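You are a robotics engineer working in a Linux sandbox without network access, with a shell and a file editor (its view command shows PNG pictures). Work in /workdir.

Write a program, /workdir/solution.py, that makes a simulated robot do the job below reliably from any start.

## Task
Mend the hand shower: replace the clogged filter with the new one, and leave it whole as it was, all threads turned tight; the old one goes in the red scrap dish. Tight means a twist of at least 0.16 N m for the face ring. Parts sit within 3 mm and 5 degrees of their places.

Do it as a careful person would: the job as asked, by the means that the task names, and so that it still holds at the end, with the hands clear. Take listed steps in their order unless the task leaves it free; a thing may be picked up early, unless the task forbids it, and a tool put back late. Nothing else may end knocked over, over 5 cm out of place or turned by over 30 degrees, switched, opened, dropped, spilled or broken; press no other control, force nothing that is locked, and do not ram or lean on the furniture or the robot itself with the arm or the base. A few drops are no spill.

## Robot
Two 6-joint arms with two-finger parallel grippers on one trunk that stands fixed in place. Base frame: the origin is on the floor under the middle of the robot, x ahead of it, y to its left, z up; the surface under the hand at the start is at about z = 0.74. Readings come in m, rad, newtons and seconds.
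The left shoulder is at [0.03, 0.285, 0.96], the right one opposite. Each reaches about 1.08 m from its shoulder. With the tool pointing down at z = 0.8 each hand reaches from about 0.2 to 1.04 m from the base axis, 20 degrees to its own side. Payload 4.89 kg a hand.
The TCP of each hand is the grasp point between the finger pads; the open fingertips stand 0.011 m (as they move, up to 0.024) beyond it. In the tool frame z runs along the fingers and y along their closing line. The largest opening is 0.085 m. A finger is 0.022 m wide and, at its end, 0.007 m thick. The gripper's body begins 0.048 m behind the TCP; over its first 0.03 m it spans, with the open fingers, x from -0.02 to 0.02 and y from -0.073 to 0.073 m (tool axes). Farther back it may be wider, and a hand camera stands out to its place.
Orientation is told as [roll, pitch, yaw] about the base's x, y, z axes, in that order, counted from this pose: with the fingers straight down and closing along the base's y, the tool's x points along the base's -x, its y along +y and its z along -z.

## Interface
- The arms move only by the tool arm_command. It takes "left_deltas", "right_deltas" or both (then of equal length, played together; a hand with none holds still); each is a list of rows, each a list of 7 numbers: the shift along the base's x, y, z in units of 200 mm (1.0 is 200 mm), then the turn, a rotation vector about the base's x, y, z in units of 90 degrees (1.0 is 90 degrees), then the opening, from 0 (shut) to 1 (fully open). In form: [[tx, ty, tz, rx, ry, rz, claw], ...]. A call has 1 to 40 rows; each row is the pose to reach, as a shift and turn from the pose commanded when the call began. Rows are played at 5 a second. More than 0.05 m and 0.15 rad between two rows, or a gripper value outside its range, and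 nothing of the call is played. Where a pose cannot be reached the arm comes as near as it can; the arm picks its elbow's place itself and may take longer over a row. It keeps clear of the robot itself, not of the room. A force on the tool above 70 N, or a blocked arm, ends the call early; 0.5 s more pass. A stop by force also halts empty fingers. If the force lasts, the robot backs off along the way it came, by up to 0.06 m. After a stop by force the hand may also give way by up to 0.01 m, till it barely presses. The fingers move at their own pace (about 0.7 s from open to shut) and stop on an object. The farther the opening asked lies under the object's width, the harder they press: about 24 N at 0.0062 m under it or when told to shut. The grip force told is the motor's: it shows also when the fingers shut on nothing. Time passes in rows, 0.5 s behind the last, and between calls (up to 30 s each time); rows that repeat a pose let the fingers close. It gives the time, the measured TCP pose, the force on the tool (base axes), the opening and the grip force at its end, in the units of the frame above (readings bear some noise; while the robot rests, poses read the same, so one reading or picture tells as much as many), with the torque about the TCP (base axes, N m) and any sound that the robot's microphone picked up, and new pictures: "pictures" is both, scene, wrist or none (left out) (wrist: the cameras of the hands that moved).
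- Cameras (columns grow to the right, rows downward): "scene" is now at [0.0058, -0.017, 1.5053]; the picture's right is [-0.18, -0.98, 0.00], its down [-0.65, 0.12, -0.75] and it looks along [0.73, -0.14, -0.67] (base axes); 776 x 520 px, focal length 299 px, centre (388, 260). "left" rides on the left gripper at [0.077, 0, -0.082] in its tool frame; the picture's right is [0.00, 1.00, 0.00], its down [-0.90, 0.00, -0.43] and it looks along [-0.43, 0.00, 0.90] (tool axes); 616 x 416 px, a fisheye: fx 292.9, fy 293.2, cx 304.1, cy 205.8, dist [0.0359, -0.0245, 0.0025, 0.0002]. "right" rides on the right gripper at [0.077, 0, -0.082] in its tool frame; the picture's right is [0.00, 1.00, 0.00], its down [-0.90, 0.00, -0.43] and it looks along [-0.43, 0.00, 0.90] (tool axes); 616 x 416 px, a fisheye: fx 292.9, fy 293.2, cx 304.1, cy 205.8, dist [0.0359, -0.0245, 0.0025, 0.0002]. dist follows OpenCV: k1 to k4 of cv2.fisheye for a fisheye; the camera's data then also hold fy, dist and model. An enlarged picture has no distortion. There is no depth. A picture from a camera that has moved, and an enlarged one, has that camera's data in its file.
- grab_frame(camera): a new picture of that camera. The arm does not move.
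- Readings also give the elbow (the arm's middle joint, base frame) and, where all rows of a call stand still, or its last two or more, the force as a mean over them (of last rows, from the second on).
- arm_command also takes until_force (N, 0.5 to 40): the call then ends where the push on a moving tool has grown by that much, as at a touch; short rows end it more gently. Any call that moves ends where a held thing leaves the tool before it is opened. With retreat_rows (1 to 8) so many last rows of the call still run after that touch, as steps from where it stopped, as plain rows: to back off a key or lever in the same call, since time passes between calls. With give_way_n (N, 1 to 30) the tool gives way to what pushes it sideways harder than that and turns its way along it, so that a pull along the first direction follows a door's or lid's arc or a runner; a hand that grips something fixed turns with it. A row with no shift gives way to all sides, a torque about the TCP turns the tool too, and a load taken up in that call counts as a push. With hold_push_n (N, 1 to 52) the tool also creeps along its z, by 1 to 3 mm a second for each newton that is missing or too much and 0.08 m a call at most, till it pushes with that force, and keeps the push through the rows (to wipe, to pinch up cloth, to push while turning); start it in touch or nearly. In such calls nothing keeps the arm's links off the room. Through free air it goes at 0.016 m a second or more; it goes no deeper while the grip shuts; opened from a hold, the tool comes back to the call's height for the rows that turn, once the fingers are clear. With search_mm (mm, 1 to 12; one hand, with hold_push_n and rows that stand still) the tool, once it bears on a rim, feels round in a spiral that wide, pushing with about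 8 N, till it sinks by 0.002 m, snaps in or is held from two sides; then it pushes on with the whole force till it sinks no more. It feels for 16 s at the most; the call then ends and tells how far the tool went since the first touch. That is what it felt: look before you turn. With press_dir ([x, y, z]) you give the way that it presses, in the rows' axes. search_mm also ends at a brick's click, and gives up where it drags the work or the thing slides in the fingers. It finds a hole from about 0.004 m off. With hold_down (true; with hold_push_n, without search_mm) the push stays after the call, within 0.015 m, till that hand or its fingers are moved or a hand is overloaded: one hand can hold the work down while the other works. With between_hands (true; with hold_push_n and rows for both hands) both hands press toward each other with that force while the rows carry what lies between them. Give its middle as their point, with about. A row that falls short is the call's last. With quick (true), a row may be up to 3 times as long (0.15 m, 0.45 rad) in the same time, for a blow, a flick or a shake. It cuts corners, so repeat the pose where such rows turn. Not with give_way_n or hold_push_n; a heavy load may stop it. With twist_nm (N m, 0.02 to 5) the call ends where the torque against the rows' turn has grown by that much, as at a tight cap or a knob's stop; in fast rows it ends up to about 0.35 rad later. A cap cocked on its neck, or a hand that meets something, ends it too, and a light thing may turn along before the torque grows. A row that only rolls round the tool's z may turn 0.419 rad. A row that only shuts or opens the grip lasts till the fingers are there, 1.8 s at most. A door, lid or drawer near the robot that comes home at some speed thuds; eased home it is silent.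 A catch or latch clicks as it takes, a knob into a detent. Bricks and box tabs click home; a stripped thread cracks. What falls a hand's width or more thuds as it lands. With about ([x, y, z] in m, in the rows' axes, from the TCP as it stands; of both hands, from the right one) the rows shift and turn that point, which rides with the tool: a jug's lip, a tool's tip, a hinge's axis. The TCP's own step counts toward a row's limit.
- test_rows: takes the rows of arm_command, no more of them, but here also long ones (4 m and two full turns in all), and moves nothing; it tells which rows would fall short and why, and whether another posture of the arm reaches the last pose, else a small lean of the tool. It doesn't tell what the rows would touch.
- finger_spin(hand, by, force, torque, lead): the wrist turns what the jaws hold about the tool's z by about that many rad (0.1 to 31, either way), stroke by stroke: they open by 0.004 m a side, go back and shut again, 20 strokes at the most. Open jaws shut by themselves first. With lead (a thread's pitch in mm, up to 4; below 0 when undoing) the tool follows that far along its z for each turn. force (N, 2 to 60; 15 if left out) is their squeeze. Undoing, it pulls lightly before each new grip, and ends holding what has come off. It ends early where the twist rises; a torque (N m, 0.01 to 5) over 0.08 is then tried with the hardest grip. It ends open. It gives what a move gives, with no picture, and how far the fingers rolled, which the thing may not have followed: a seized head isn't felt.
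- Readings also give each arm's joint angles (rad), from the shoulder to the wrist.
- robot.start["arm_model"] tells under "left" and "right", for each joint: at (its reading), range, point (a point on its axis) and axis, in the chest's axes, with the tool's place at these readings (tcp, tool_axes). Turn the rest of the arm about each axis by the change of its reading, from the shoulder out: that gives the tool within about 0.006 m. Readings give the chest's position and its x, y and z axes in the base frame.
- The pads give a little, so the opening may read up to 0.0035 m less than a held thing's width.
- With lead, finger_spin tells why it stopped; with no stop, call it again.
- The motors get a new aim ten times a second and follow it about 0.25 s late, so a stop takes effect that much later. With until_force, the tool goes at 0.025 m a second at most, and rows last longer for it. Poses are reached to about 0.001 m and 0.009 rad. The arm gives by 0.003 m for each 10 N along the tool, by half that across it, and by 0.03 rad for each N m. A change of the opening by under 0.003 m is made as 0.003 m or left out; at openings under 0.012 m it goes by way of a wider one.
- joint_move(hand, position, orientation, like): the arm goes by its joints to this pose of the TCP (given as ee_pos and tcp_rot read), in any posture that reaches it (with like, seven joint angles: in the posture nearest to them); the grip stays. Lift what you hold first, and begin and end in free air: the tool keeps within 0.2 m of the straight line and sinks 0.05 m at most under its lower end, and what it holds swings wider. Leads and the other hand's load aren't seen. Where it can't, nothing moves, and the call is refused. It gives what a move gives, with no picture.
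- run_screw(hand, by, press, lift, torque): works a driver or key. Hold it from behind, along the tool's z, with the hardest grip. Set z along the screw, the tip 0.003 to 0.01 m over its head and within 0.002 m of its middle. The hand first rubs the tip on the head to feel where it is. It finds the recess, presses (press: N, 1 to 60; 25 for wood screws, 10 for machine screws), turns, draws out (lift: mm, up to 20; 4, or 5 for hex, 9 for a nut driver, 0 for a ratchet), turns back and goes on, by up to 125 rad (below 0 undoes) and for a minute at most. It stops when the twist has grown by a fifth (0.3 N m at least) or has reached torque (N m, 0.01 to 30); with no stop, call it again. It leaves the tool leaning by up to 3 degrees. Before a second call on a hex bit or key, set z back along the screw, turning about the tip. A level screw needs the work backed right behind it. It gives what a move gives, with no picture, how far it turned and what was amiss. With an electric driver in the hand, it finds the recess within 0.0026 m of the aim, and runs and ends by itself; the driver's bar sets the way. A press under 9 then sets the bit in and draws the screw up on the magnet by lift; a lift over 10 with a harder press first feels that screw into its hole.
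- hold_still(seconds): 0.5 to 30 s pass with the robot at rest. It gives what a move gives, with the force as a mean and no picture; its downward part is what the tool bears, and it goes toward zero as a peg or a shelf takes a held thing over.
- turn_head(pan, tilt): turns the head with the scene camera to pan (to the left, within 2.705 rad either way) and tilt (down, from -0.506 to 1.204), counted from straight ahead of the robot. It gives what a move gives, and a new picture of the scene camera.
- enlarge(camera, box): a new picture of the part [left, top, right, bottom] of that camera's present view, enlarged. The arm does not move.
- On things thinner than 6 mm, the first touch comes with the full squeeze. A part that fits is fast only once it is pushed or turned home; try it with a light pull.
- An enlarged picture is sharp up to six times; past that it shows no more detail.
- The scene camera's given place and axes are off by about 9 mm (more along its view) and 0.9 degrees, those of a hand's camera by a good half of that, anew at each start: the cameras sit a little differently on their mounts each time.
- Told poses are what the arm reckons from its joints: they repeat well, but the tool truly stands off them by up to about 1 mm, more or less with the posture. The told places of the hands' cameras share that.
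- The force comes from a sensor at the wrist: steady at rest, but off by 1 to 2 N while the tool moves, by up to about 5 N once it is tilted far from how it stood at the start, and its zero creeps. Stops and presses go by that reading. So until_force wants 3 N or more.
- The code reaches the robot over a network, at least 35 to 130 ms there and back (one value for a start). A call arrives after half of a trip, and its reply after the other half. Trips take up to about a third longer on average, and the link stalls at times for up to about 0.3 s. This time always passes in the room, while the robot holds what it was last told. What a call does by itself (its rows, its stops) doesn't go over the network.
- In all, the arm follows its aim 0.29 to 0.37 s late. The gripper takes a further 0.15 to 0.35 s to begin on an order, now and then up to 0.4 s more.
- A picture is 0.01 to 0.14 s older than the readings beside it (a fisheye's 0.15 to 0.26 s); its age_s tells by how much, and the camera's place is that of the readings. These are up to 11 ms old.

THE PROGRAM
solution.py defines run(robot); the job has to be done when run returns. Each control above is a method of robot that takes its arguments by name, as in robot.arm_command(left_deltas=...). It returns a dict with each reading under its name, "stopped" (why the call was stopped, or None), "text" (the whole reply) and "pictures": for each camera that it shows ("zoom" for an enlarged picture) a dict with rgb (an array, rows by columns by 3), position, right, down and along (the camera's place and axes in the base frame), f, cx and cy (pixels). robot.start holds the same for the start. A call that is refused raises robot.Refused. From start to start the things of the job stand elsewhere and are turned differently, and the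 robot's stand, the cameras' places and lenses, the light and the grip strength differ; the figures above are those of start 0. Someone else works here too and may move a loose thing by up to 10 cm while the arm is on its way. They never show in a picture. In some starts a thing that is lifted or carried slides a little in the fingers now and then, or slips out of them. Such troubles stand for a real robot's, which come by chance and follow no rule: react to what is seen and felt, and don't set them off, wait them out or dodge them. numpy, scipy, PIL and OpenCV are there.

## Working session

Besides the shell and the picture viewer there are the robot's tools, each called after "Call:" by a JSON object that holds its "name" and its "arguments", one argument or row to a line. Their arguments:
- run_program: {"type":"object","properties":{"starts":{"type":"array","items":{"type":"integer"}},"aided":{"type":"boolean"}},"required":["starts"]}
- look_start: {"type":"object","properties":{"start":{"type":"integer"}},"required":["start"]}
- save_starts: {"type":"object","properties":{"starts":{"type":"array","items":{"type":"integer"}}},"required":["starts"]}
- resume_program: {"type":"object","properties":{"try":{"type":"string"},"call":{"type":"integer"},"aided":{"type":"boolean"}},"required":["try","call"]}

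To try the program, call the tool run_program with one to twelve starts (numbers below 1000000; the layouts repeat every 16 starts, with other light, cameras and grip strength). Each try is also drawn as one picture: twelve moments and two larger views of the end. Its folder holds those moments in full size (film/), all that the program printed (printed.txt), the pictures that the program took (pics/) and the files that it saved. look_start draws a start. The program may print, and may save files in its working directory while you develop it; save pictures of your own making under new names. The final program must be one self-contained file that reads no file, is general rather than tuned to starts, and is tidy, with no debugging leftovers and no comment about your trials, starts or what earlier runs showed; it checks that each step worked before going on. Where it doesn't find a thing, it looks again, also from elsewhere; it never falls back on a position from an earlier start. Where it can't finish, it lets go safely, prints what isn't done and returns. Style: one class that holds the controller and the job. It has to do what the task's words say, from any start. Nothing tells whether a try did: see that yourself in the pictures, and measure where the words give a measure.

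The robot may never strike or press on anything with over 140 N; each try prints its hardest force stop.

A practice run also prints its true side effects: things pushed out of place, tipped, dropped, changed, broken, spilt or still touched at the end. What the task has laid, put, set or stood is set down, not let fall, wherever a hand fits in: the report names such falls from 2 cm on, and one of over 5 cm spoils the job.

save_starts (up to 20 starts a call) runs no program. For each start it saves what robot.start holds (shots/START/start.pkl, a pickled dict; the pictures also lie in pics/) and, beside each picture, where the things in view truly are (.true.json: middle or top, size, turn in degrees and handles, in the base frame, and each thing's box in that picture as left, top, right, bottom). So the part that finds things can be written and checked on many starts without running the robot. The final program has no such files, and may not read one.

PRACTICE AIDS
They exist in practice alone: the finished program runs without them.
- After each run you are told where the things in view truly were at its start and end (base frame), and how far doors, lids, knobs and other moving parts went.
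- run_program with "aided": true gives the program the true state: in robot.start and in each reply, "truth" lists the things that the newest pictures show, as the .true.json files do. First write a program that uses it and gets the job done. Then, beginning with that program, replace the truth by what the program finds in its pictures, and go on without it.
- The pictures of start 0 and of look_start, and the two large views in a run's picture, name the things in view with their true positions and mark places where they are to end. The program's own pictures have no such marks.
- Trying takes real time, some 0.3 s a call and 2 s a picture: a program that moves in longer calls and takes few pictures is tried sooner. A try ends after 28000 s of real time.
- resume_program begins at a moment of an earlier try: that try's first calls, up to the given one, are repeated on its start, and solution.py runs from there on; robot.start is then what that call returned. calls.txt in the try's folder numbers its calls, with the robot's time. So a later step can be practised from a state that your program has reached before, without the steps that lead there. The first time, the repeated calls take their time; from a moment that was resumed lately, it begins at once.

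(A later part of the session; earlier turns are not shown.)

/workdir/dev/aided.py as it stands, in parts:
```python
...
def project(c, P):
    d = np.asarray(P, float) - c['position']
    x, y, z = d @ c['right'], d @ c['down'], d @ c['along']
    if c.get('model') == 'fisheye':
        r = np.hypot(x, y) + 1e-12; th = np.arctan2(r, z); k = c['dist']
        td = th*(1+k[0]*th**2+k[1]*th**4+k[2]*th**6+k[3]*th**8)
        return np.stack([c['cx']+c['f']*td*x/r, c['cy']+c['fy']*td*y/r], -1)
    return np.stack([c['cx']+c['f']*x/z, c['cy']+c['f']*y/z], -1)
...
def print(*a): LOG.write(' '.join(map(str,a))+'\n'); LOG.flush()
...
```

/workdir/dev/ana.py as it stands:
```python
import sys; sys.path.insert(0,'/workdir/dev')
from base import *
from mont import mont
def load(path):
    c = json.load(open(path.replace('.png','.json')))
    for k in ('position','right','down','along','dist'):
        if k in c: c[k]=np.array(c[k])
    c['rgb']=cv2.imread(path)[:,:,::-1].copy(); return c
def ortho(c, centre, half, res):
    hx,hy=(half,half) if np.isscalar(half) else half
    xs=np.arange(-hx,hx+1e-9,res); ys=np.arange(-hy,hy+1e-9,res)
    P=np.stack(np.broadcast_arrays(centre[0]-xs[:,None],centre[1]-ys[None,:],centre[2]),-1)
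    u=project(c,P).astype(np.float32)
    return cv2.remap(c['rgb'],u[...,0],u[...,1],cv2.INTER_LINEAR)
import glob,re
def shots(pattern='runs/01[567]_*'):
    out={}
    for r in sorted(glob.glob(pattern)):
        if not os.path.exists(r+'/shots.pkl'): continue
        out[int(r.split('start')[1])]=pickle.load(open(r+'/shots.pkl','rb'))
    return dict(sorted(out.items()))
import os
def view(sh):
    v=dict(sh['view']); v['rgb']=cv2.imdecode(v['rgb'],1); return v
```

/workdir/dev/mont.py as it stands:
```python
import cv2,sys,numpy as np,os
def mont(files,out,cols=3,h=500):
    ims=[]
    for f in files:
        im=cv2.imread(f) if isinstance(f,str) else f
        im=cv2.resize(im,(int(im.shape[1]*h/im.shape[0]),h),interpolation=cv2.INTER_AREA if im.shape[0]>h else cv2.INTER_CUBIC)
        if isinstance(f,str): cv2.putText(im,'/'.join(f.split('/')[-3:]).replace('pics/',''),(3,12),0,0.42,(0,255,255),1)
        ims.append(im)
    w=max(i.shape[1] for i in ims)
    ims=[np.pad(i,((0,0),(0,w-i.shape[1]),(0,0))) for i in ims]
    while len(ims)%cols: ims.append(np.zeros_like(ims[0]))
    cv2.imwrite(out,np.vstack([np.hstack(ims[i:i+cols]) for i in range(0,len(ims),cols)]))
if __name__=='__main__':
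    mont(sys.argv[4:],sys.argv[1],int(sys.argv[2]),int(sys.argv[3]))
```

View /tmp/m.png

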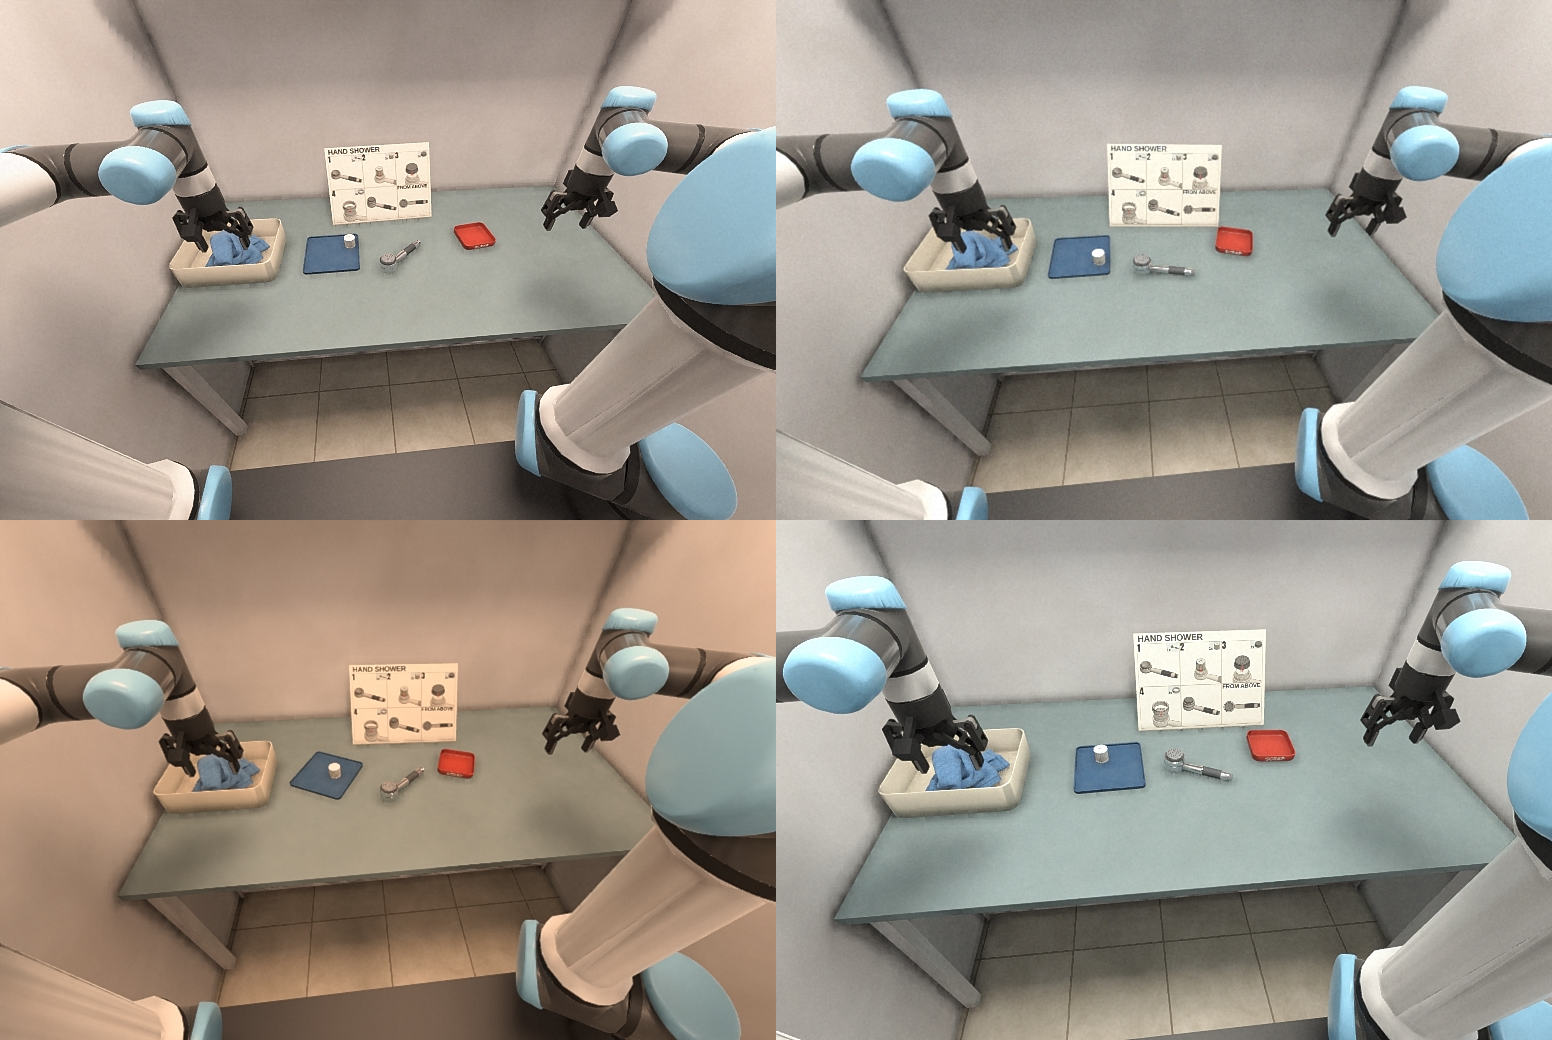

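```bash
cd /workdir && python -c "
import sys; sys.path.insert(0,'dev')
from ana import *
S=shots()
ims=[]
for s in (0,2,5,7,9,12,13,15):
    a=ortho(view(S[s][1]),[0.83,0.1,0.76],(0.2,0.17),0.001)
    b=ortho(view(S[s][2]),[0.83,-0.24,0.76],(0.2,0.17),0.001)
    ims.append(np.hstack([a,b])[:,:,::-1].copy())
mont(ims,'/tmp/m.png',2,340)
"
```

```text
(no output)
```

View /tmp/m.png

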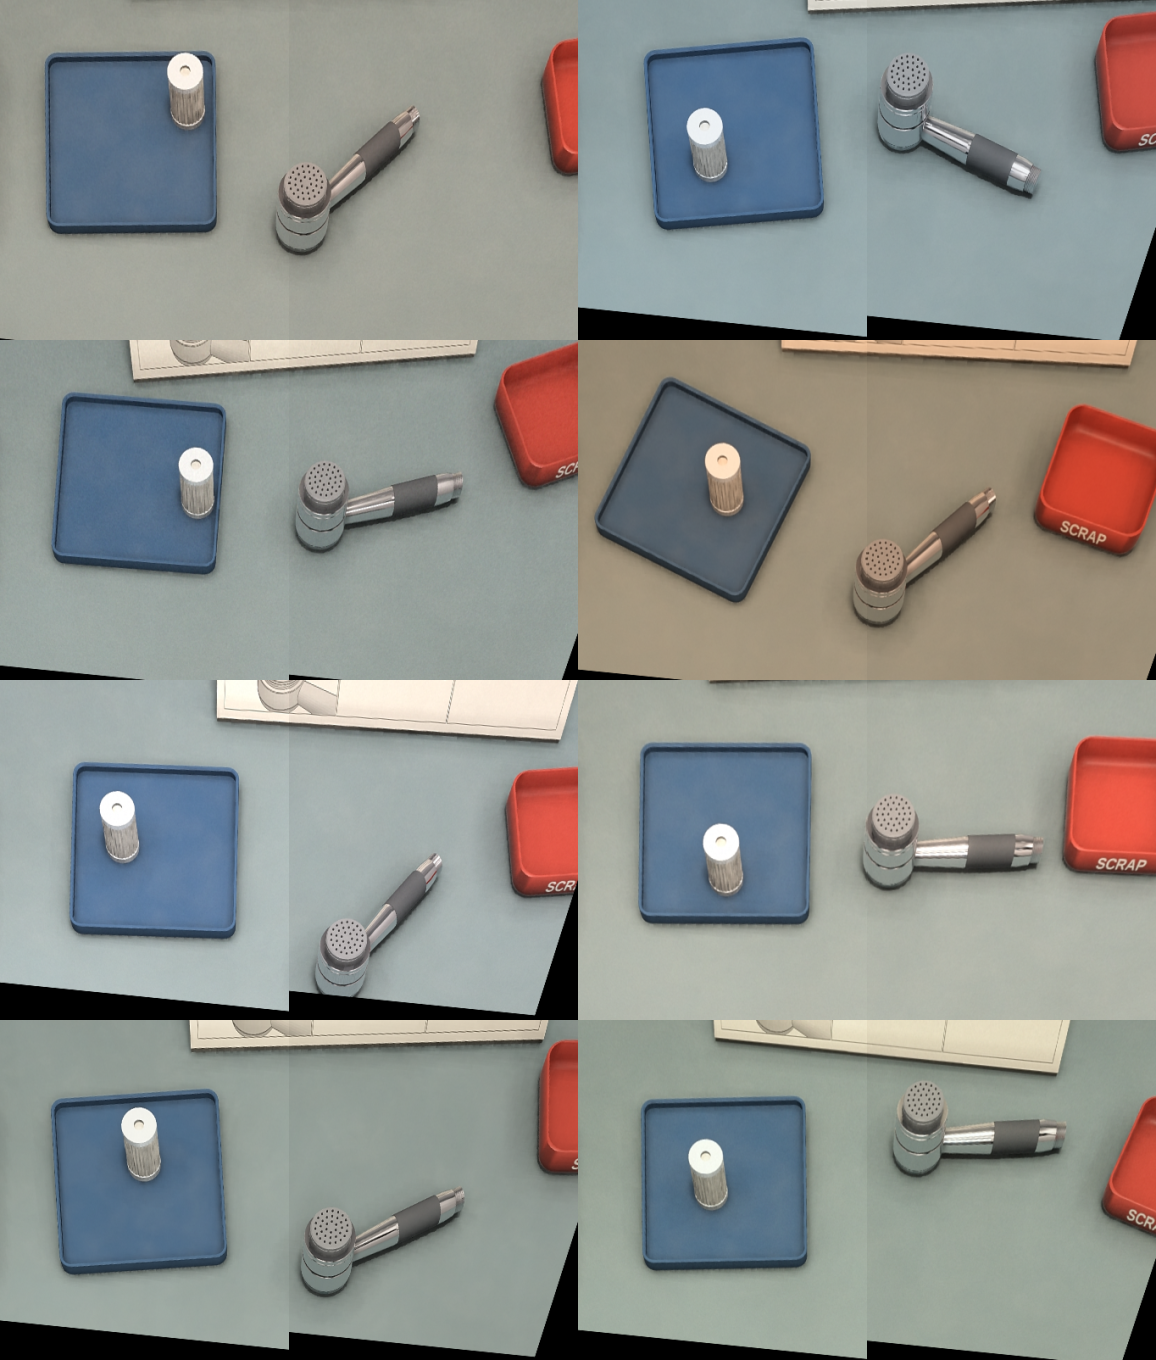

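```bash
cd /workdir && python -c "
import sys; sys.path.insert(0,'dev')
from ana import *
S=shots()
ims=[view(S[3][i])['rgb'][:,:,::-1].copy() for i in (8,13,18,21,23,25,28,30,32,34,39,42)]
mont(ims,'/tmp/m.png',4,480)
"
```

```text
(no output)
```

View /tmp/m.png

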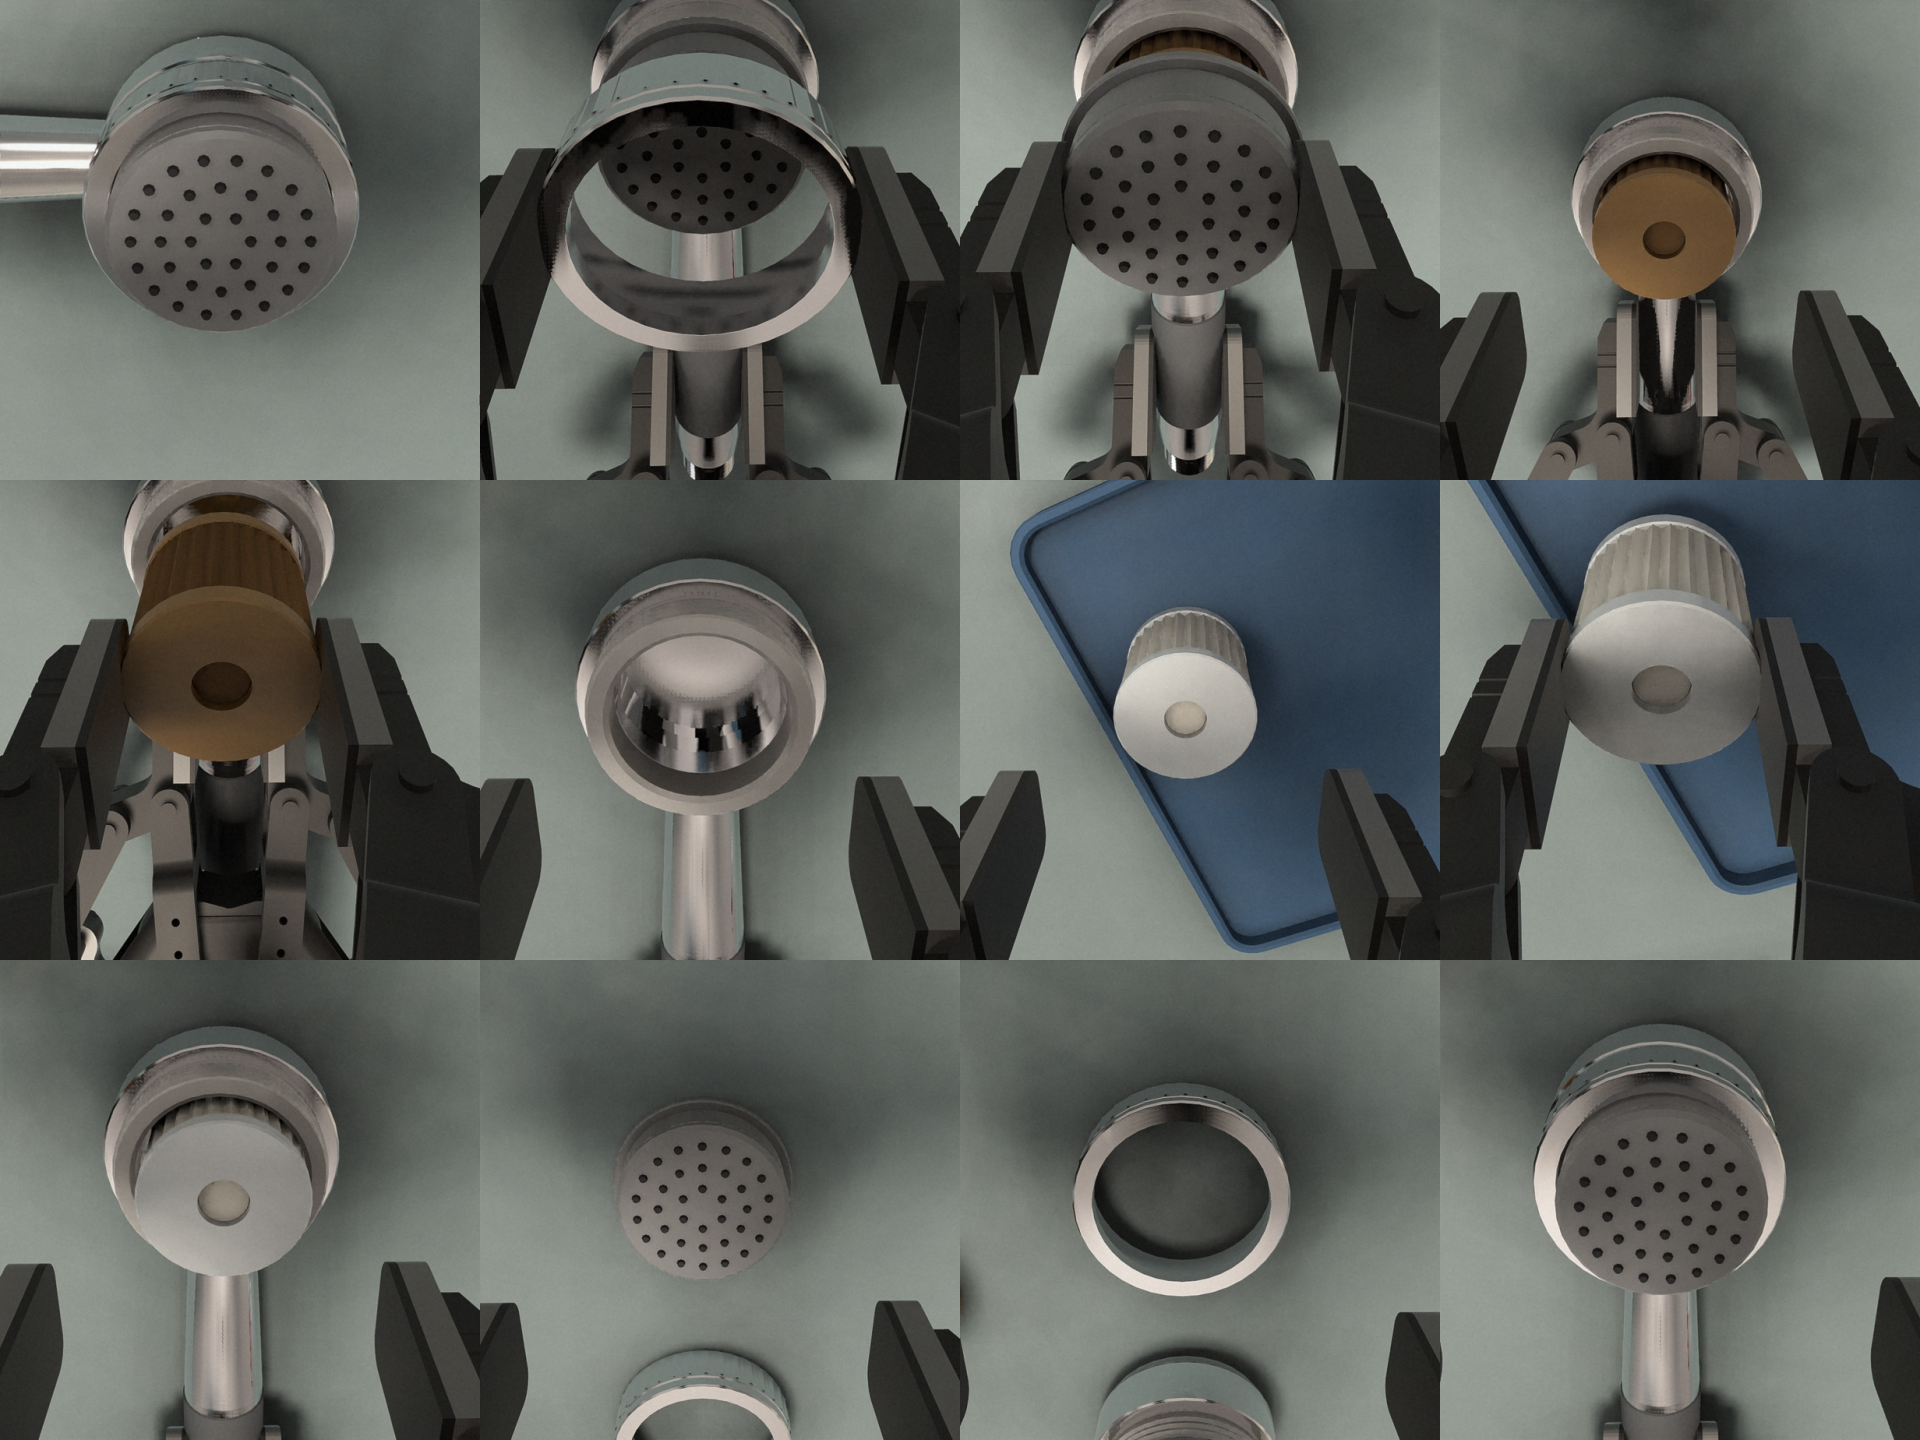

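```bash
cd /workdir && python -c "
import sys; sys.path.insert(0,'dev')
from ana import *
S=shots()
for s,n in ((2,'new filter'),(13,'new filter'),(11,'face ring'),(18,'face ring'),(8,'spray plate')):
    last=None; print(s,n)
    for i,sh in enumerate(S[s]):
        t=sh['truth'].get(n)
        if t and (last is None or np.linalg.norm(np.array(t['centre'])-last)>0.01):
            print('   ',i,sh['tag'],None if sh['pose'] is None else np.round(sh['pose'][:3],3),t['centre'],t['yaw'],t['tilt']); last=np.array(t['centre'])
"; cat runs/017_start11/printed.txt | tail -5; grep -n MOVED -B3 -A3 runs/017_start11/log.txt; grep -n LATE -B3 -A3 runs/017_start8/log.txt; grep -n 'left the tool' -B4 -A3 runs/017_start17/log.txt
```

```text
2 new filter
    0 scene None [0.828, 0.116, 0.765] -18.0 0
    27 wide new filter [0.828 0.117 0.841] [0.808, 0.058, 0.765] 1.0 0
    32 held new filter [0.808 0.058 0.812] [0.808, 0.058, 0.78] 1.0 0
    33 held new filter [ 0.63  -0.05   0.834] [0.63, -0.05, 0.802] -67.0 0
    34 seated new filter [ 0.632 -0.05   0.845] [0.631, -0.05, 0.768] -67.0 0
    48 held shower [ 0.827 -0.197  0.796] [0.871, -0.11, 0.798] -94.0 0
    49 wide clogged filter [ 0.539 -0.001  0.83 ] [0.871, -0.11, 0.768] -94.0 0
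13 new filter
    0 scene None [0.87, 0.105, 0.765] -177.0 0
    27 wide new filter [0.87  0.105 0.842] [0.911, 0.067, 0.765] -180.0 0
    32 held new filter [0.911 0.067 0.811] [0.911, 0.067, 0.78] -180.0 0
    33 held new filter [ 0.628 -0.05   0.834] [0.628, -0.051, 0.802] 112.0 0
    34 seated new filter [ 0.63  -0.049  0.845] [0.63, -0.05, 0.768] 111.0 0
    48 held shower [ 0.784 -0.2    0.795] [0.745, -0.111, 0.798] 136.0 0
    49 wide clogged filter [0.55  0.009 0.83 ] [0.745, -0.111, 0.768] 136.0 0
11 face ring
    0 scene None [0.864, -0.089, 0.775] -128.0 0
    6 held shower [ 0.63  -0.147  0.795] [0.63, -0.05, 0.804] -90.0 0
    7 calib [ 0.631 -0.05   0.9  ] [0.631, -0.05, 0.775] -90.0 0
    13 held face ring [ 0.631 -0.05   0.822] [0.63, -0.049, 0.811] -74.0 0
    14 held face ring [0.629 0.04  0.822] [0.629, 0.041, 0.811] -74.0 0
    15 wide spray plate [ 0.63  -0.049  0.848] [0.629, 0.041, 0.749] -74.0 0
    42 wide face ring [0.629 0.041 0.829] [0.702, 0.057, 0.749] -74.0 0
    47 held face ring [ 0.631 -0.049  0.821] [0.63, -0.048, 0.807] -75.0 0
    48 closed [ 0.631 -0.049  0.845] [0.63, -0.049, 0.775] -75.0 0
    52 held shower [ 0.804 -0.164  0.796] [0.863, -0.088, 0.805] -113.0 0
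    53 wide clogged filter [0.549 0.01  0.83 ] [0.863, -0.089, 0.775] -113.0 0
18 face ring
    0 scene None [0.871, -0.11, 0.775] -117.0 0
    6 held shower [ 0.63  -0.147  0.796] [0.63, -0.049, 0.804] -90.0 0
    7 calib [ 0.63  -0.049  0.9  ] [0.63, -0.049, 0.775] -90.0 0
    13 held face ring [ 0.63  -0.049  0.822] [0.631, -0.05, 0.811] -68.0 0
    14 held face ring [0.63  0.04  0.822] [0.631, 0.039, 0.811] -68.0 0
    15 wide spray plate [ 0.631 -0.05   0.848] [0.631, 0.039, 0.749] -68.0 0
    38 wide face ring [0.631 0.039 0.83 ] [0.6, 0.112, 0.749] -69.0 0
    43 held face ring [ 0.63  -0.049  0.821] [0.631, -0.049, 0.807] -69.0 0
    44 closed [ 0.63  -0.05   0.845] [0.63, -0.049, 0.775] -154.0 0
    48 held shower [ 0.827 -0.196  0.795] [0.87, -0.11, 0.804] 179.0 0
    49 wide clogged filter [0.552 0.01  0.83 ] [0.871, -0.11, 0.775] 179.0 0
8 spray plate
    0 scene None [0.771, -0.111, 0.784] -96.0 0
    6 held shower [ 0.63  -0.147  0.796] [0.631, -0.05, 0.814] -91.0 0
    7 calib [ 0.631 -0.05   0.9  ] [0.631, -0.051, 0.784] -90.0 0
    18 held spray plate [ 0.63  -0.05   0.825] [0.63, -0.051, 0.806] -90.0 0
    19 held spray plate [0.63  0.13  0.826] [0.63, 0.129, 0.809] -90.0 0
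    20 wide clogged filter [ 0.63  -0.051  0.844] [0.63, 0.129, 0.748] -90.0 0
    35 around spray plate [0.629 0.129 0.767] [0.653, 0.189, 0.748] -89.0 0
    39 held spray plate [ 0.63  -0.052  0.822] [0.63, -0.051, 0.804] -90.0 0
    40 seated spray plate [ 0.631 -0.051  0.844] [0.631, -0.051, 0.785] -89.0 0
    49 held shower [ 0.76  -0.208  0.795] [0.771, -0.108, 0.801] -92.0 7
    50 wide clogged filter [0.549 0.008 0.83 ] [0.771, -0.111, 0.784] -92.0 0
21-   over spray plate [0.63, -0.05, 0.803] y-90.0 t0 rel [ -0.6  -0.8 -18.8] gap 0.0456 t 301.0
22-   seat spray plate 0.1
23-   spray plate [0.632, -0.049, 0.785] y-93.0 t0
24:  MOVED face ring [0.629 0.041 0.757] [0.702 0.057 0.757] 311.4
25-   over face ring [0.63, -0.048, 0.807] y-75.0 t0 rel [ -0.6   1.2 -13.7] gap 0.0584 t 323.3
26-   seat face ring -0.1
27-   screwed 18.5 [0.14, 0.14, 0.21, 0.24, 0.28, 0.25, 0.24, 0.24, 0.78]
17-   seat new filter -0.7
18-   push -0.7:7.5 -0.7:14.7 -0.8:19.5 -0.9:25.7
19-   new filter [0.631, -0.051, 0.768] y120.0 t0
20:  LATE spray plate None [0.63  0.129 0.757] [0.653 0.189 0.757]
21-   over spray plate [0.63, -0.051, 0.804] y-90.0 t0 rel [ -0.3   0.6 -18. ] gap 0.0459 t 270.9
22-   seat spray plate 0.0
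23-   spray plate [0.631, -0.051, 0.785] y-89.0 t0
25-   screwed 18.52 [0.17, 0.16, 0.23, 0.25, 0.25, 0.29, 0.26, 0.29, 0.69]
26-   face ring [0.629, -0.05, 0.775] y-73.0 t0 hand shower [0.629, -0.122, 0.758] y-90.0 t0
27-   carried hand shower [0.9, -0.206, 0.785] y-101.0 t4 0.0246 34.7
28-   lifted clogged filter [0.55, 0.009, 0.82] y-90.0 t0 rel [  0.8  -0.2 -21.5] gap 0.0398 t 436.6
29:  ! 441.8 stopped in row 7 (right hand): the held thing left the tool; the commanded pose is now the measured one
30-   carried clogged filter [0.821, -0.408, 0.76] y-86.0 t0 rel [-86.4  -0.8 -81. ] gap 0.0 t 443.4
31-clogged filter [0.821, -0.408, 0.76] y-86.0 t0
32-LOST clogged filter
```

```bash
cd /workdir && cat > dev/v1.py <<'E'
import sys; sys.path.insert(0,'/workdir/dev')
from ana import *
from scipy import ndimage as ndi
from scipy.optimize import least_squares
def top(c,centre,half,res):
    g=np.arange(-round(half/res),round(half/res)+1)*res
    P=np.stack(np.broadcast_arrays(centre[0]+g[:,None],centre[1]+g[None,:],centre[2]),-1)
    u=project(c,P).astype(np.float32)
    return cv2.remap(c['rgb'].astype(np.float32),u[...,0],u[...,1],cv2.INTER_LINEAR,borderMode=cv2.BORDER_REPLICATE),g
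def dots(c,centre,half,res=0.0002):
    im,g=top(c,centre,half,res); L=np.log(im.mean(2)+8)
    b=ndi.gaussian_filter(L,0.0014/res)-ndi.gaussian_filter(L,0.0007/res)
    m=(b==ndi.maximum_filter(b,int(0.003/res)))&(b>0.04); m[[0,-1]]=0; m[:,[0,-1]]=0
    i,j=np.nonzero(m)
    di=0.5*(b[i-1,j]-b[i+1,j])/(b[i-1,j]-2*b[i,j]+b[i+1,j]); dj=0.5*(b[i,j-1]-b[i,j+1])/(b[i,j-1]-2*b[i,j]+b[i,j+1])
    return np.c_[centre[0]+g[i]+di*res,centre[1]+g[j]+dj*res],b[i,j],im,b
if __name__=='__main__':
    S=shots(); ims=[]
    for s in (3,7):
      for k in (7,8,10,12):
        sh=S[s][k]; t=sh['truth']['spray plate']; C=np.r_[t['centre'][:2],0.7925]
        p,w,im,b=dots(view(sh),C,0.04)
        im=im[:,:,::-1].astype(np.uint8).copy()
        for q,ww in zip(p,w): cv2.circle(im,(int((q[1]-C[1]+.04)/.0002+.5),int((q[0]-C[0]+.04)/.0002+.5)),int(ww*60),(0,255,0),1)
        ims.append(im); print(len(p),np.round(np.sort(w)[::-1][[0,17,35,min(36,len(w)-1)]],2))
    mont(ims,'/tmp/m.png',4,400)
E
python dev/v1.py
```

```text
88 [0.46 0.43 0.41 0.22]
79 [0.48 0.44 0.41 0.28]
99 [0.57 0.54 0.51 0.45]
88 [0.5  0.47 0.44 0.44]
79 [0.44 0.42 0.4  0.19]
76 [0.46 0.43 0.41 0.24]
92 [0.56 0.53 0.49 0.39]
88 [0.49 0.46 0.43 0.42]
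```

View /tmp/m.png

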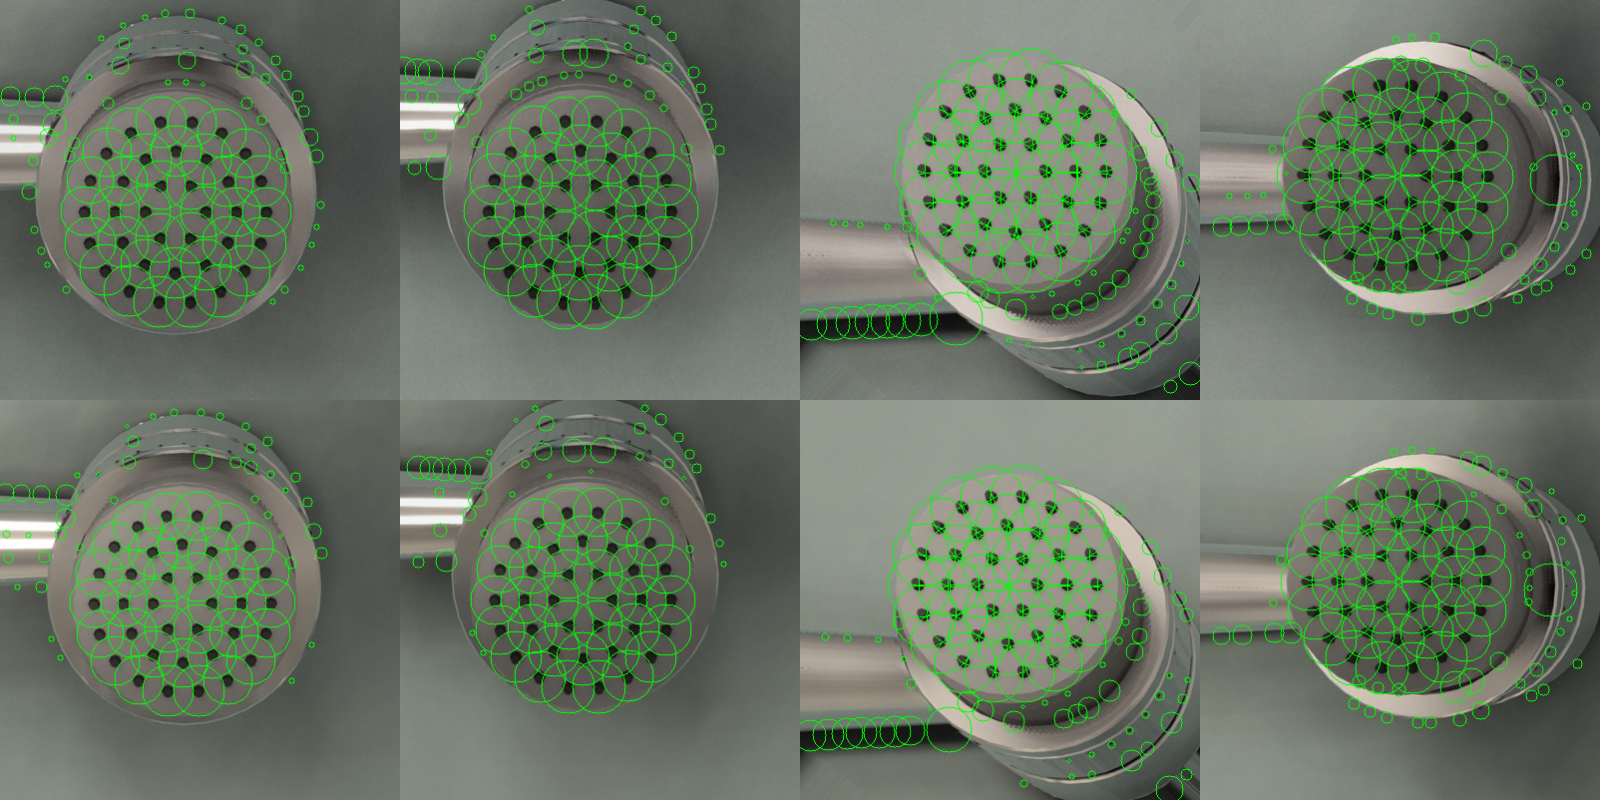

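```bash
cd /workdir && cat > dev/vis.py <<'E'
import cv2
import numpy as np
from scipy import ndimage
from scipy.optimize import least_squares
from scipy.signal import fftconvolve
from scipy.spatial.transform import Rotation

NOZZLES = np.concatenate([0.006 * k * np.exp(2j * np.pi * np.arange(6 * k) / (6 * k)) for k in (1, 2, 3)])


def camera_axes(view):
    return np.column_stack([view["right"], view["down"], view["along"]])


def remounted(view, error):
    """The view with its camera shifted and turned by error, given in the camera's own axes."""
    axes = camera_axes(view)
    right, down, along = (axes @ Rotation.from_rotvec(error[3:]).as_matrix()).T
    return dict(view, position=view["position"] + axes @ error[:3], right=right, down=down, along=along)


def project(view, points):
    """Pixels of points in the base frame."""
    x, y, z = np.moveaxis((np.asarray(points) - view["position"]) @ camera_axes(view), -1, 0)
    if view.get("model") == "fisheye":
        radius = np.hypot(x, y) + 1e-12
        angle = np.arctan2(radius, z)
        scale = angle * np.polyval([*view["dist"][::-1], 1.0], angle ** 2) / radius
    else:
        scale = 1.0 / np.maximum(z, 1e-6)
    return np.stack([view["cx"] + view["f"] * scale * x, view["cy"] + view.get("fy", view["f"]) * scale * y], -1)


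def sample(view, points):
    """Log colours at a 2-D array of points, and which of the points are in the picture."""
    u, v = np.moveaxis(project(view, points).astype(np.float32), -1, 0)
    image = np.log(view["rgb"].astype(np.float32) + 8)
    inside = (u >= 0) & (v >= 0) & (u <= image.shape[1] - 1) & (v <= image.shape[0] - 1)
    return cv2.remap(image, u, v, cv2.INTER_LINEAR, borderMode=cv2.BORDER_REPLICATE), inside


def grid(half, step):
    """A square of plane points x + iy round the origin."""
    ticks = np.arange(-round(half / step), round(half / step) + 1) * step
    return ticks[:, None] + 1j * ticks[None, :]


def face_axes(face):
    return Rotation.from_rotvec([face[3], face[4], 0.0]).as_matrix()


def from_face(face, spots):
    """Base-frame points of plane points on a face, which is [x, y, z, lean about x, lean about y]."""
    return face[:3] + np.stack([spots.real, spots.imag], -1) @ face_axes(face)[:, :2].T


def onto_face(face, eye, rays):
    """Plane points at which rays from eye meet a face."""
    origin, rays = (eye - face[:3]) @ face_axes(face), rays @ face_axes(face)
    hits = origin - rays * (origin[2] / rays[:, 2:])
    return hits[:, 0] + 1j * hits[:, 1]


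def peaks(score, spacing, least, count=None):
    """Indices of the local maxima of score, the best first."""
    rows, cols = np.nonzero((score == ndimage.maximum_filter(score, spacing)) & (score > least))
    order = np.argsort(-score[rows, cols])[:count]
    return rows[order], cols[order]


def find_nozzles(view, face, half):
    """Rays to the spray plate's nozzles near a face, and the nozzles' places on the plate."""
    step = 0.0004
    spots = grid(half + 0.022, step)
    grey = sample(view, from_face(face, spots))[0].mean(2)
    dark = cv2.GaussianBlur(grey, (0, 0), 3.5) - cv2.GaussianBlur(grey, (0, 0), 1.75)
    dx, dy = np.gradient(dark)
    (dxx, dxy), dyy = np.gradient(dx), np.gradient(dy, axis=1)
    at = peaks(np.where(dxx * dyy - dxy ** 2 > 0.17 * (dxx + dyy) ** 2, dark, 0), 7, 0.03)
    dots = spots[at] - step * (dx[at] / dxx[at] + 1j * dy[at] / dyy[at]) 
    if len(dots) < 28:
        return None
    votes = np.zeros(spots.shape)
    votes[at] = 1
    radius = np.abs(grid(0.021, step))
    rings = (0.5 + np.cos(2 * np.pi * radius / 0.006)) * (radius < 0.021) * np.where(radius < 0.003, -1, 1)
    best = None
    turns = np.outer([0.92, 1.0, 1.08], np.exp(1j * np.radians(np.arange(0, 60, 3)))).ravel()
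    basis = np.column_stack([np.ones(len(NOZZLES)), NOZZLES.real, NOZZLES.imag])
    for centre in spots[peaks(fftconvolve(votes, rings, "same"), 7, 10, 12)]:
        near = dots[np.abs(dots - centre) < 0.026]
        misses = np.abs(centre + np.outer(turns, NOZZLES)[..., None] - near).min(2)
        model = centre + NOZZLES * turns[np.minimum(misses, 0.002).sum(1).argmin()]
        for reach in (0.002, 0.0015, 0.001):
            match = near[np.abs(model[:, None] - near).argmin(1)]
            good = np.abs(match - model) < reach
            model = basis @ np.linalg.lstsq(basis[good], match[good], rcond=None)[0]
        if good.sum() >= 28 and (best is None or good.sum() > len(best[1])):
            best = from_face(face, match[good]) - view["position"], NOZZLES[good]
    return best


def nozzle_misses(face, eye, rays, places):
    """How far the rays pass from the nozzles of a plate at face, whatever its turn, in metres."""
    hits = onto_face(face, eye, rays)
    turn = np.vdot(places, hits)
    misses = hits - places * turn / abs(turn)
    return np.r_[misses.real, misses.imag]
E
cat > dev/t_cal.py <<'E'
import sys; sys.path.insert(0,'/workdir/dev')
from ana import shots, view, pickle
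from vis import *
import time
np.set_printoptions(precision=2, suppress=True, linewidth=160)
S=shots(); CAL={}
for s in S:
    obs=[]; t0=time.time()
    for sh in S[s]:
        if sh['tag']!='calib': continue
        v=view(sh); face=np.r_[sh['truth']['spray plate']['centre'][:2],0.7925,0,0]
        r=find_nozzles(v,face,0.02)
        obs.append((v,r[0]@camera_axes(v),r[1]))
    def res(p):
        out=[]
        for v,rays,pl in obs:
            w=remounted(v,p[:6]); out.append(nozzle_misses(p[6:11],w['position'],rays@camera_axes(w).T,pl*p[11]))
        return np.r_[np.concatenate(out)/0.0003,p[:3]/0.005,p[3:6]/0.01,(p[8]-0.7925)/0.0001]
    o=least_squares(res,np.r_[np.zeros(6),face,1],x_scale=0.001); p=o.x; CAL[s]=p[:6]
    print(s,[len(x[2]) for x in obs],'dt',p[:3]*1000,'dr',np.degrees(p[3:6]),'face',(p[6:9]-face[:3])*1000,np.degrees(p[9:11]),'scale %.4f rms %.3f'%(p[11],np.std(o.fun[:-7])*0.3),'%.1fs'%(time.time()-t0))
pickle.dump(CAL,open('/workdir/dev/cal.pkl','wb'))
E
python dev/t_cal.py
```

```text
0 [36, 36, 36, 36, 36, 36] dt [-0.92  1.66  8.95] dr [ 0.05 -0.06  0.11] face [ 1.12 -0.27  0.  ] [ 0.03 -0.15] scale 1.0018 rms 0.057 0.2s
1 [36, 36, 36, 36, 36, 36] dt [ 5.23  3.89 -4.62] dr [-0.32  0.58 -0.18] face [-0.29  0.19 -0.  ] [0.14 0.08] scale 0.9927 rms 0.085 0.2s
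2 [36, 36, 36, 36, 36, 36] dt [-2.95  0.23 -4.63] dr [ 0.37 -0.48 -0.2 ] face [-0.14  0.3  -0.  ] [ 0.09 -0.08] scale 1.0027 rms 0.062 0.2s
3 [36, 36, 36, 36, 36, 36] dt [ 2.95 -0.3   0.85] dr [ 0.39  0.82 -0.03] face [ 0.56  1.06 -0.  ] [ 0.08 -0.24] scale 1.0020 rms 0.094 0.2sTraceback (most recent call last):
  File "/workdir/dev/t_cal.py", line 13, in <module>
    obs.append((v,r[0]@camera_axes(v),r[1]))
                  ~^^^
TypeError: 'NoneType' object is not subscriptable
```

```bash
cd /workdir && cat > /tmp/d.py <<'E'
import sys; sys.path.insert(0,'/workdir/dev')
from ana import shots, view, pickle, mont
from vis import *
S=shots(); ims=[]
for s in S:
    for sh in S[s]:
        if sh['tag']!='calib': continue
        v=view(sh); face=np.r_[sh['truth']['spray plate']['centre'][:2],0.7925,0,0]
        r=find_nozzles(v,face,0.02)
        if r is None or len(r[1])<36:
            print(s,sh['pose'].round(2),r and len(r[1])); ims.append(np.exp(sample(v,from_face(face,grid(0.042,0.0002)))[0])[:,:,::-1].clip(0,255).astype(np.uint8).copy())
mont(ims[:8],'/tmp/m.png',4,400)
E
python /tmp/d.py
```

```text
4 [ 0.63 -0.05  0.84 -0.    0.    0.  ] None
4 [ 0.63 -0.05  0.84 -0.   -0.   -3.14] None
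4 [ 0.59 -0.02  0.85 -0.   -0.   -0.8 ] None
4 [ 0.63 -0.05  0.84  0.    0.   -1.57] None
```

View /tmp/m.png

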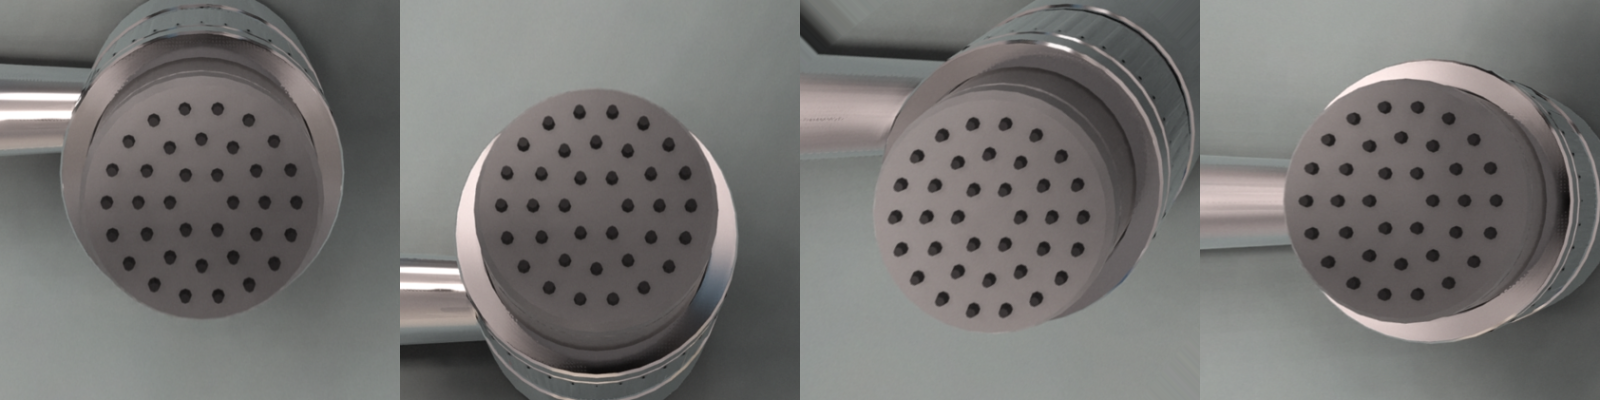

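```bash
cd /workdir && python - <<'E'
import re
s=open('dev/vis.py').read()
a=s.index('    radius = np.abs(grid(0.021, step))'); b=s.index('def nozzle_misses')
s=s[:a]+'''    basis = np.column_stack([np.ones(len(NOZZLES)), NOZZLES.real, NOZZLES.imag])
    best, most = None, 27
    for scale in (1.0, 0.93, 1.08, 0.86, 1.16):
        radius = np.abs(grid(0.025, step)) / scale
        rings = np.cos(2 * np.pi * radius / 0.006) * (radius > 0.003) * (radius < 0.021)
        patterns = scale * np.outer(np.exp(1j * np.radians(np.arange(0, 60, 3))), NOZZLES)
        for centre in spots[peaks(fftconvolve(votes, rings, "same"), 7, 12, 4)]:
            near = dots[np.abs(dots - centre) < 0.026]
            misses = np.abs(centre + patterns[..., None] - near).min(2)
            model = centre + patterns[np.minimum(misses, 0.002).sum(1).argmin()]
            for reach in (0.002, 0.0015, 0.0008):
                match = near[np.abs(model[:, None] - near).argmin(1)]
                good = np.abs(match - model) < reach
                model = basis @ np.linalg.lstsq(basis[good], match[good], rcond=None)[0]
            if good.sum() > most:
                best, most = (from_face(face, match[good]) - view["position"], NOZZLES[good]), good.sum()
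    return best


'''+s[b:]
open('dev/vis.py','w').write(s)
E
python dev/t_cal.py
```

```text
0 [36, 36, 36, 36, 36, 36] dt [-0.92  1.66  8.95] dr [ 0.05 -0.06  0.11] face [ 1.12 -0.27  0.  ] [ 0.03 -0.15] scale 1.0018 rms 0.057 0.2s
1 [36, 36, 36, 36, 36, 36] dt [ 5.23  3.89 -4.62] dr [-0.32  0.58 -0.18] face [-0.29  0.19 -0.  ] [0.14 0.08] scale 0.9927 rms 0.085 0.2s
2 [36, 36, 36, 36, 36, 36] dt [-2.95  0.23 -4.63] dr [ 0.37 -0.48 -0.2 ] face [-0.14  0.3  -0.  ] [ 0.09 -0.08] scale 1.0027 rms 0.062 0.2s
3 [36, 36, 36, 36, 36, 36] dt [ 2.95 -0.3   0.85] dr [ 0.39  0.82 -0.03] face [ 0.56  1.06 -0.  ] [ 0.08 -0.24] scale 1.0020 rms 0.094 0.2s
4 [36, 36, 36, 36, 36, 36] dt [-0.16  1.44 14.9 ] dr [-0.16 -0.14 -0.23] face [-0.08 -0.14  0.  ] [-0.06 -0.26] scale 0.9985 rms 0.081 0.2s
5 [36, 36, 36, 36, 36, 36] dt [-1.08 -1.69  3.27] dr [-0.99 -0.18  0.19] face [-1.2   0.45  0.  ] [-0.   -0.25] scale 1.0012 rms 0.075 0.2s
6 [36, 36, 36, 36, 36, 36] dt [ 0.6   1.17 -7.56] dr [-0.11  0.77  0.24] face [ 0.15 -0.51 -0.  ] [-0.02 -0.11] scale 0.9989 rms 0.114 0.2s
7 [36, 36, 36, 36, 36, 36] dt [ 3.79  0.54 -2.52] dr [ 0.36 -0.14 -0.08] face [-0.33 -0.15 -0.  ] [ 0.02 -0.19] scale 0.9951 rms 0.095 0.2s
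8 [36, 36, 36, 36, 36, 36] dt [4.83 3.6  4.73] dr [ 0.7   0.15 -0.43] face [0.39 0.31 0.  ] [ 0.16 -0.13] scale 1.0003 rms 0.063 0.2s
9 [36, 36, 36, 36, 36, 36] dt [-4.2  -0.55  6.57] dr [-0.1   0.25 -0.8 ] face [ 0.46 -1.56  0.  ] [ 0.01 -0.27] scale 0.9989 rms 0.103 0.2s
10 [36, 36, 36, 36, 36, 36] dt [-0.85 -2.52  3.85] dr [-0.08 -0.16 -0.02] face [-1.42 -0.8   0.  ] [-0.01  0.03] scale 0.9988 rms 0.063 0.2s
11 [36, 36, 36, 36, 36, 36] dt [ 2.44  2.81 -1.59] dr [0.11 0.09 0.06] face [ 0.98  0.29 -0.  ] [ 0.01 -0.21] scale 1.0011 rms 0.095 0.2s
12 [36, 36, 36, 36, 36, 36] dt [-0.31 -0.88  1.82] dr [-0.33  0.11  0.26] face [-0.    0.37  0.  ] [ 0.06 -0.16] scale 0.9979 rms 0.067 0.2s
13 [36, 36, 36, 36, 36, 36] dt [-0.89 -3.72  2.35] dr [ 0.   -0.67 -0.06] face [ 0.86 -0.34 -0.  ] [ 0.06 -0.08] scale 0.9978 rms 0.112 0.2s
14 [36, 36, 36, 36, 36, 36] dt [3.07 0.32 0.33] dr [-0.31 -0.27 -0.19] face [ 0.37 -0.1  -0.  ] [ 0.05 -0.28] scale 1.0013 rms 0.137 0.2s
15 [36, 36, 36, 36, 36, 36] dt [  3.54  -2.09 -10.63] dr [ 0.02 -0.12 -0.13] face [-0.53 -0.04 -0.01] [-0.12 -0.04] scale 1.0004 rms 0.096 0.2s
16 [36, 36, 36, 36, 36, 36] dt [-4.55 -6.26  4.97] dr [0.18 0.48 0.08] face [-0.95  0.18  0.  ] [-0.04 -0.14] scale 1.0000 rms 0.099 0.2s
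17 [36, 36, 36, 36, 36, 36] dt [-0.46 -0.23 -2.18] dr [ 0.35 -0.14 -0.14] face [ 0.34 -0.41 -0.  ] [-0.02 -0.02] scale 0.9965 rms 0.054 0.2s
18 [36, 36, 36, 36, 36, 36] dt [-0.9  -2.95  2.76] dr [ 0.24 -0.02 -0.31] face [-1.23 -0.28  0.  ] [ 0.08 -0.06] scale 0.9971 rms 0.092 0.2s
```

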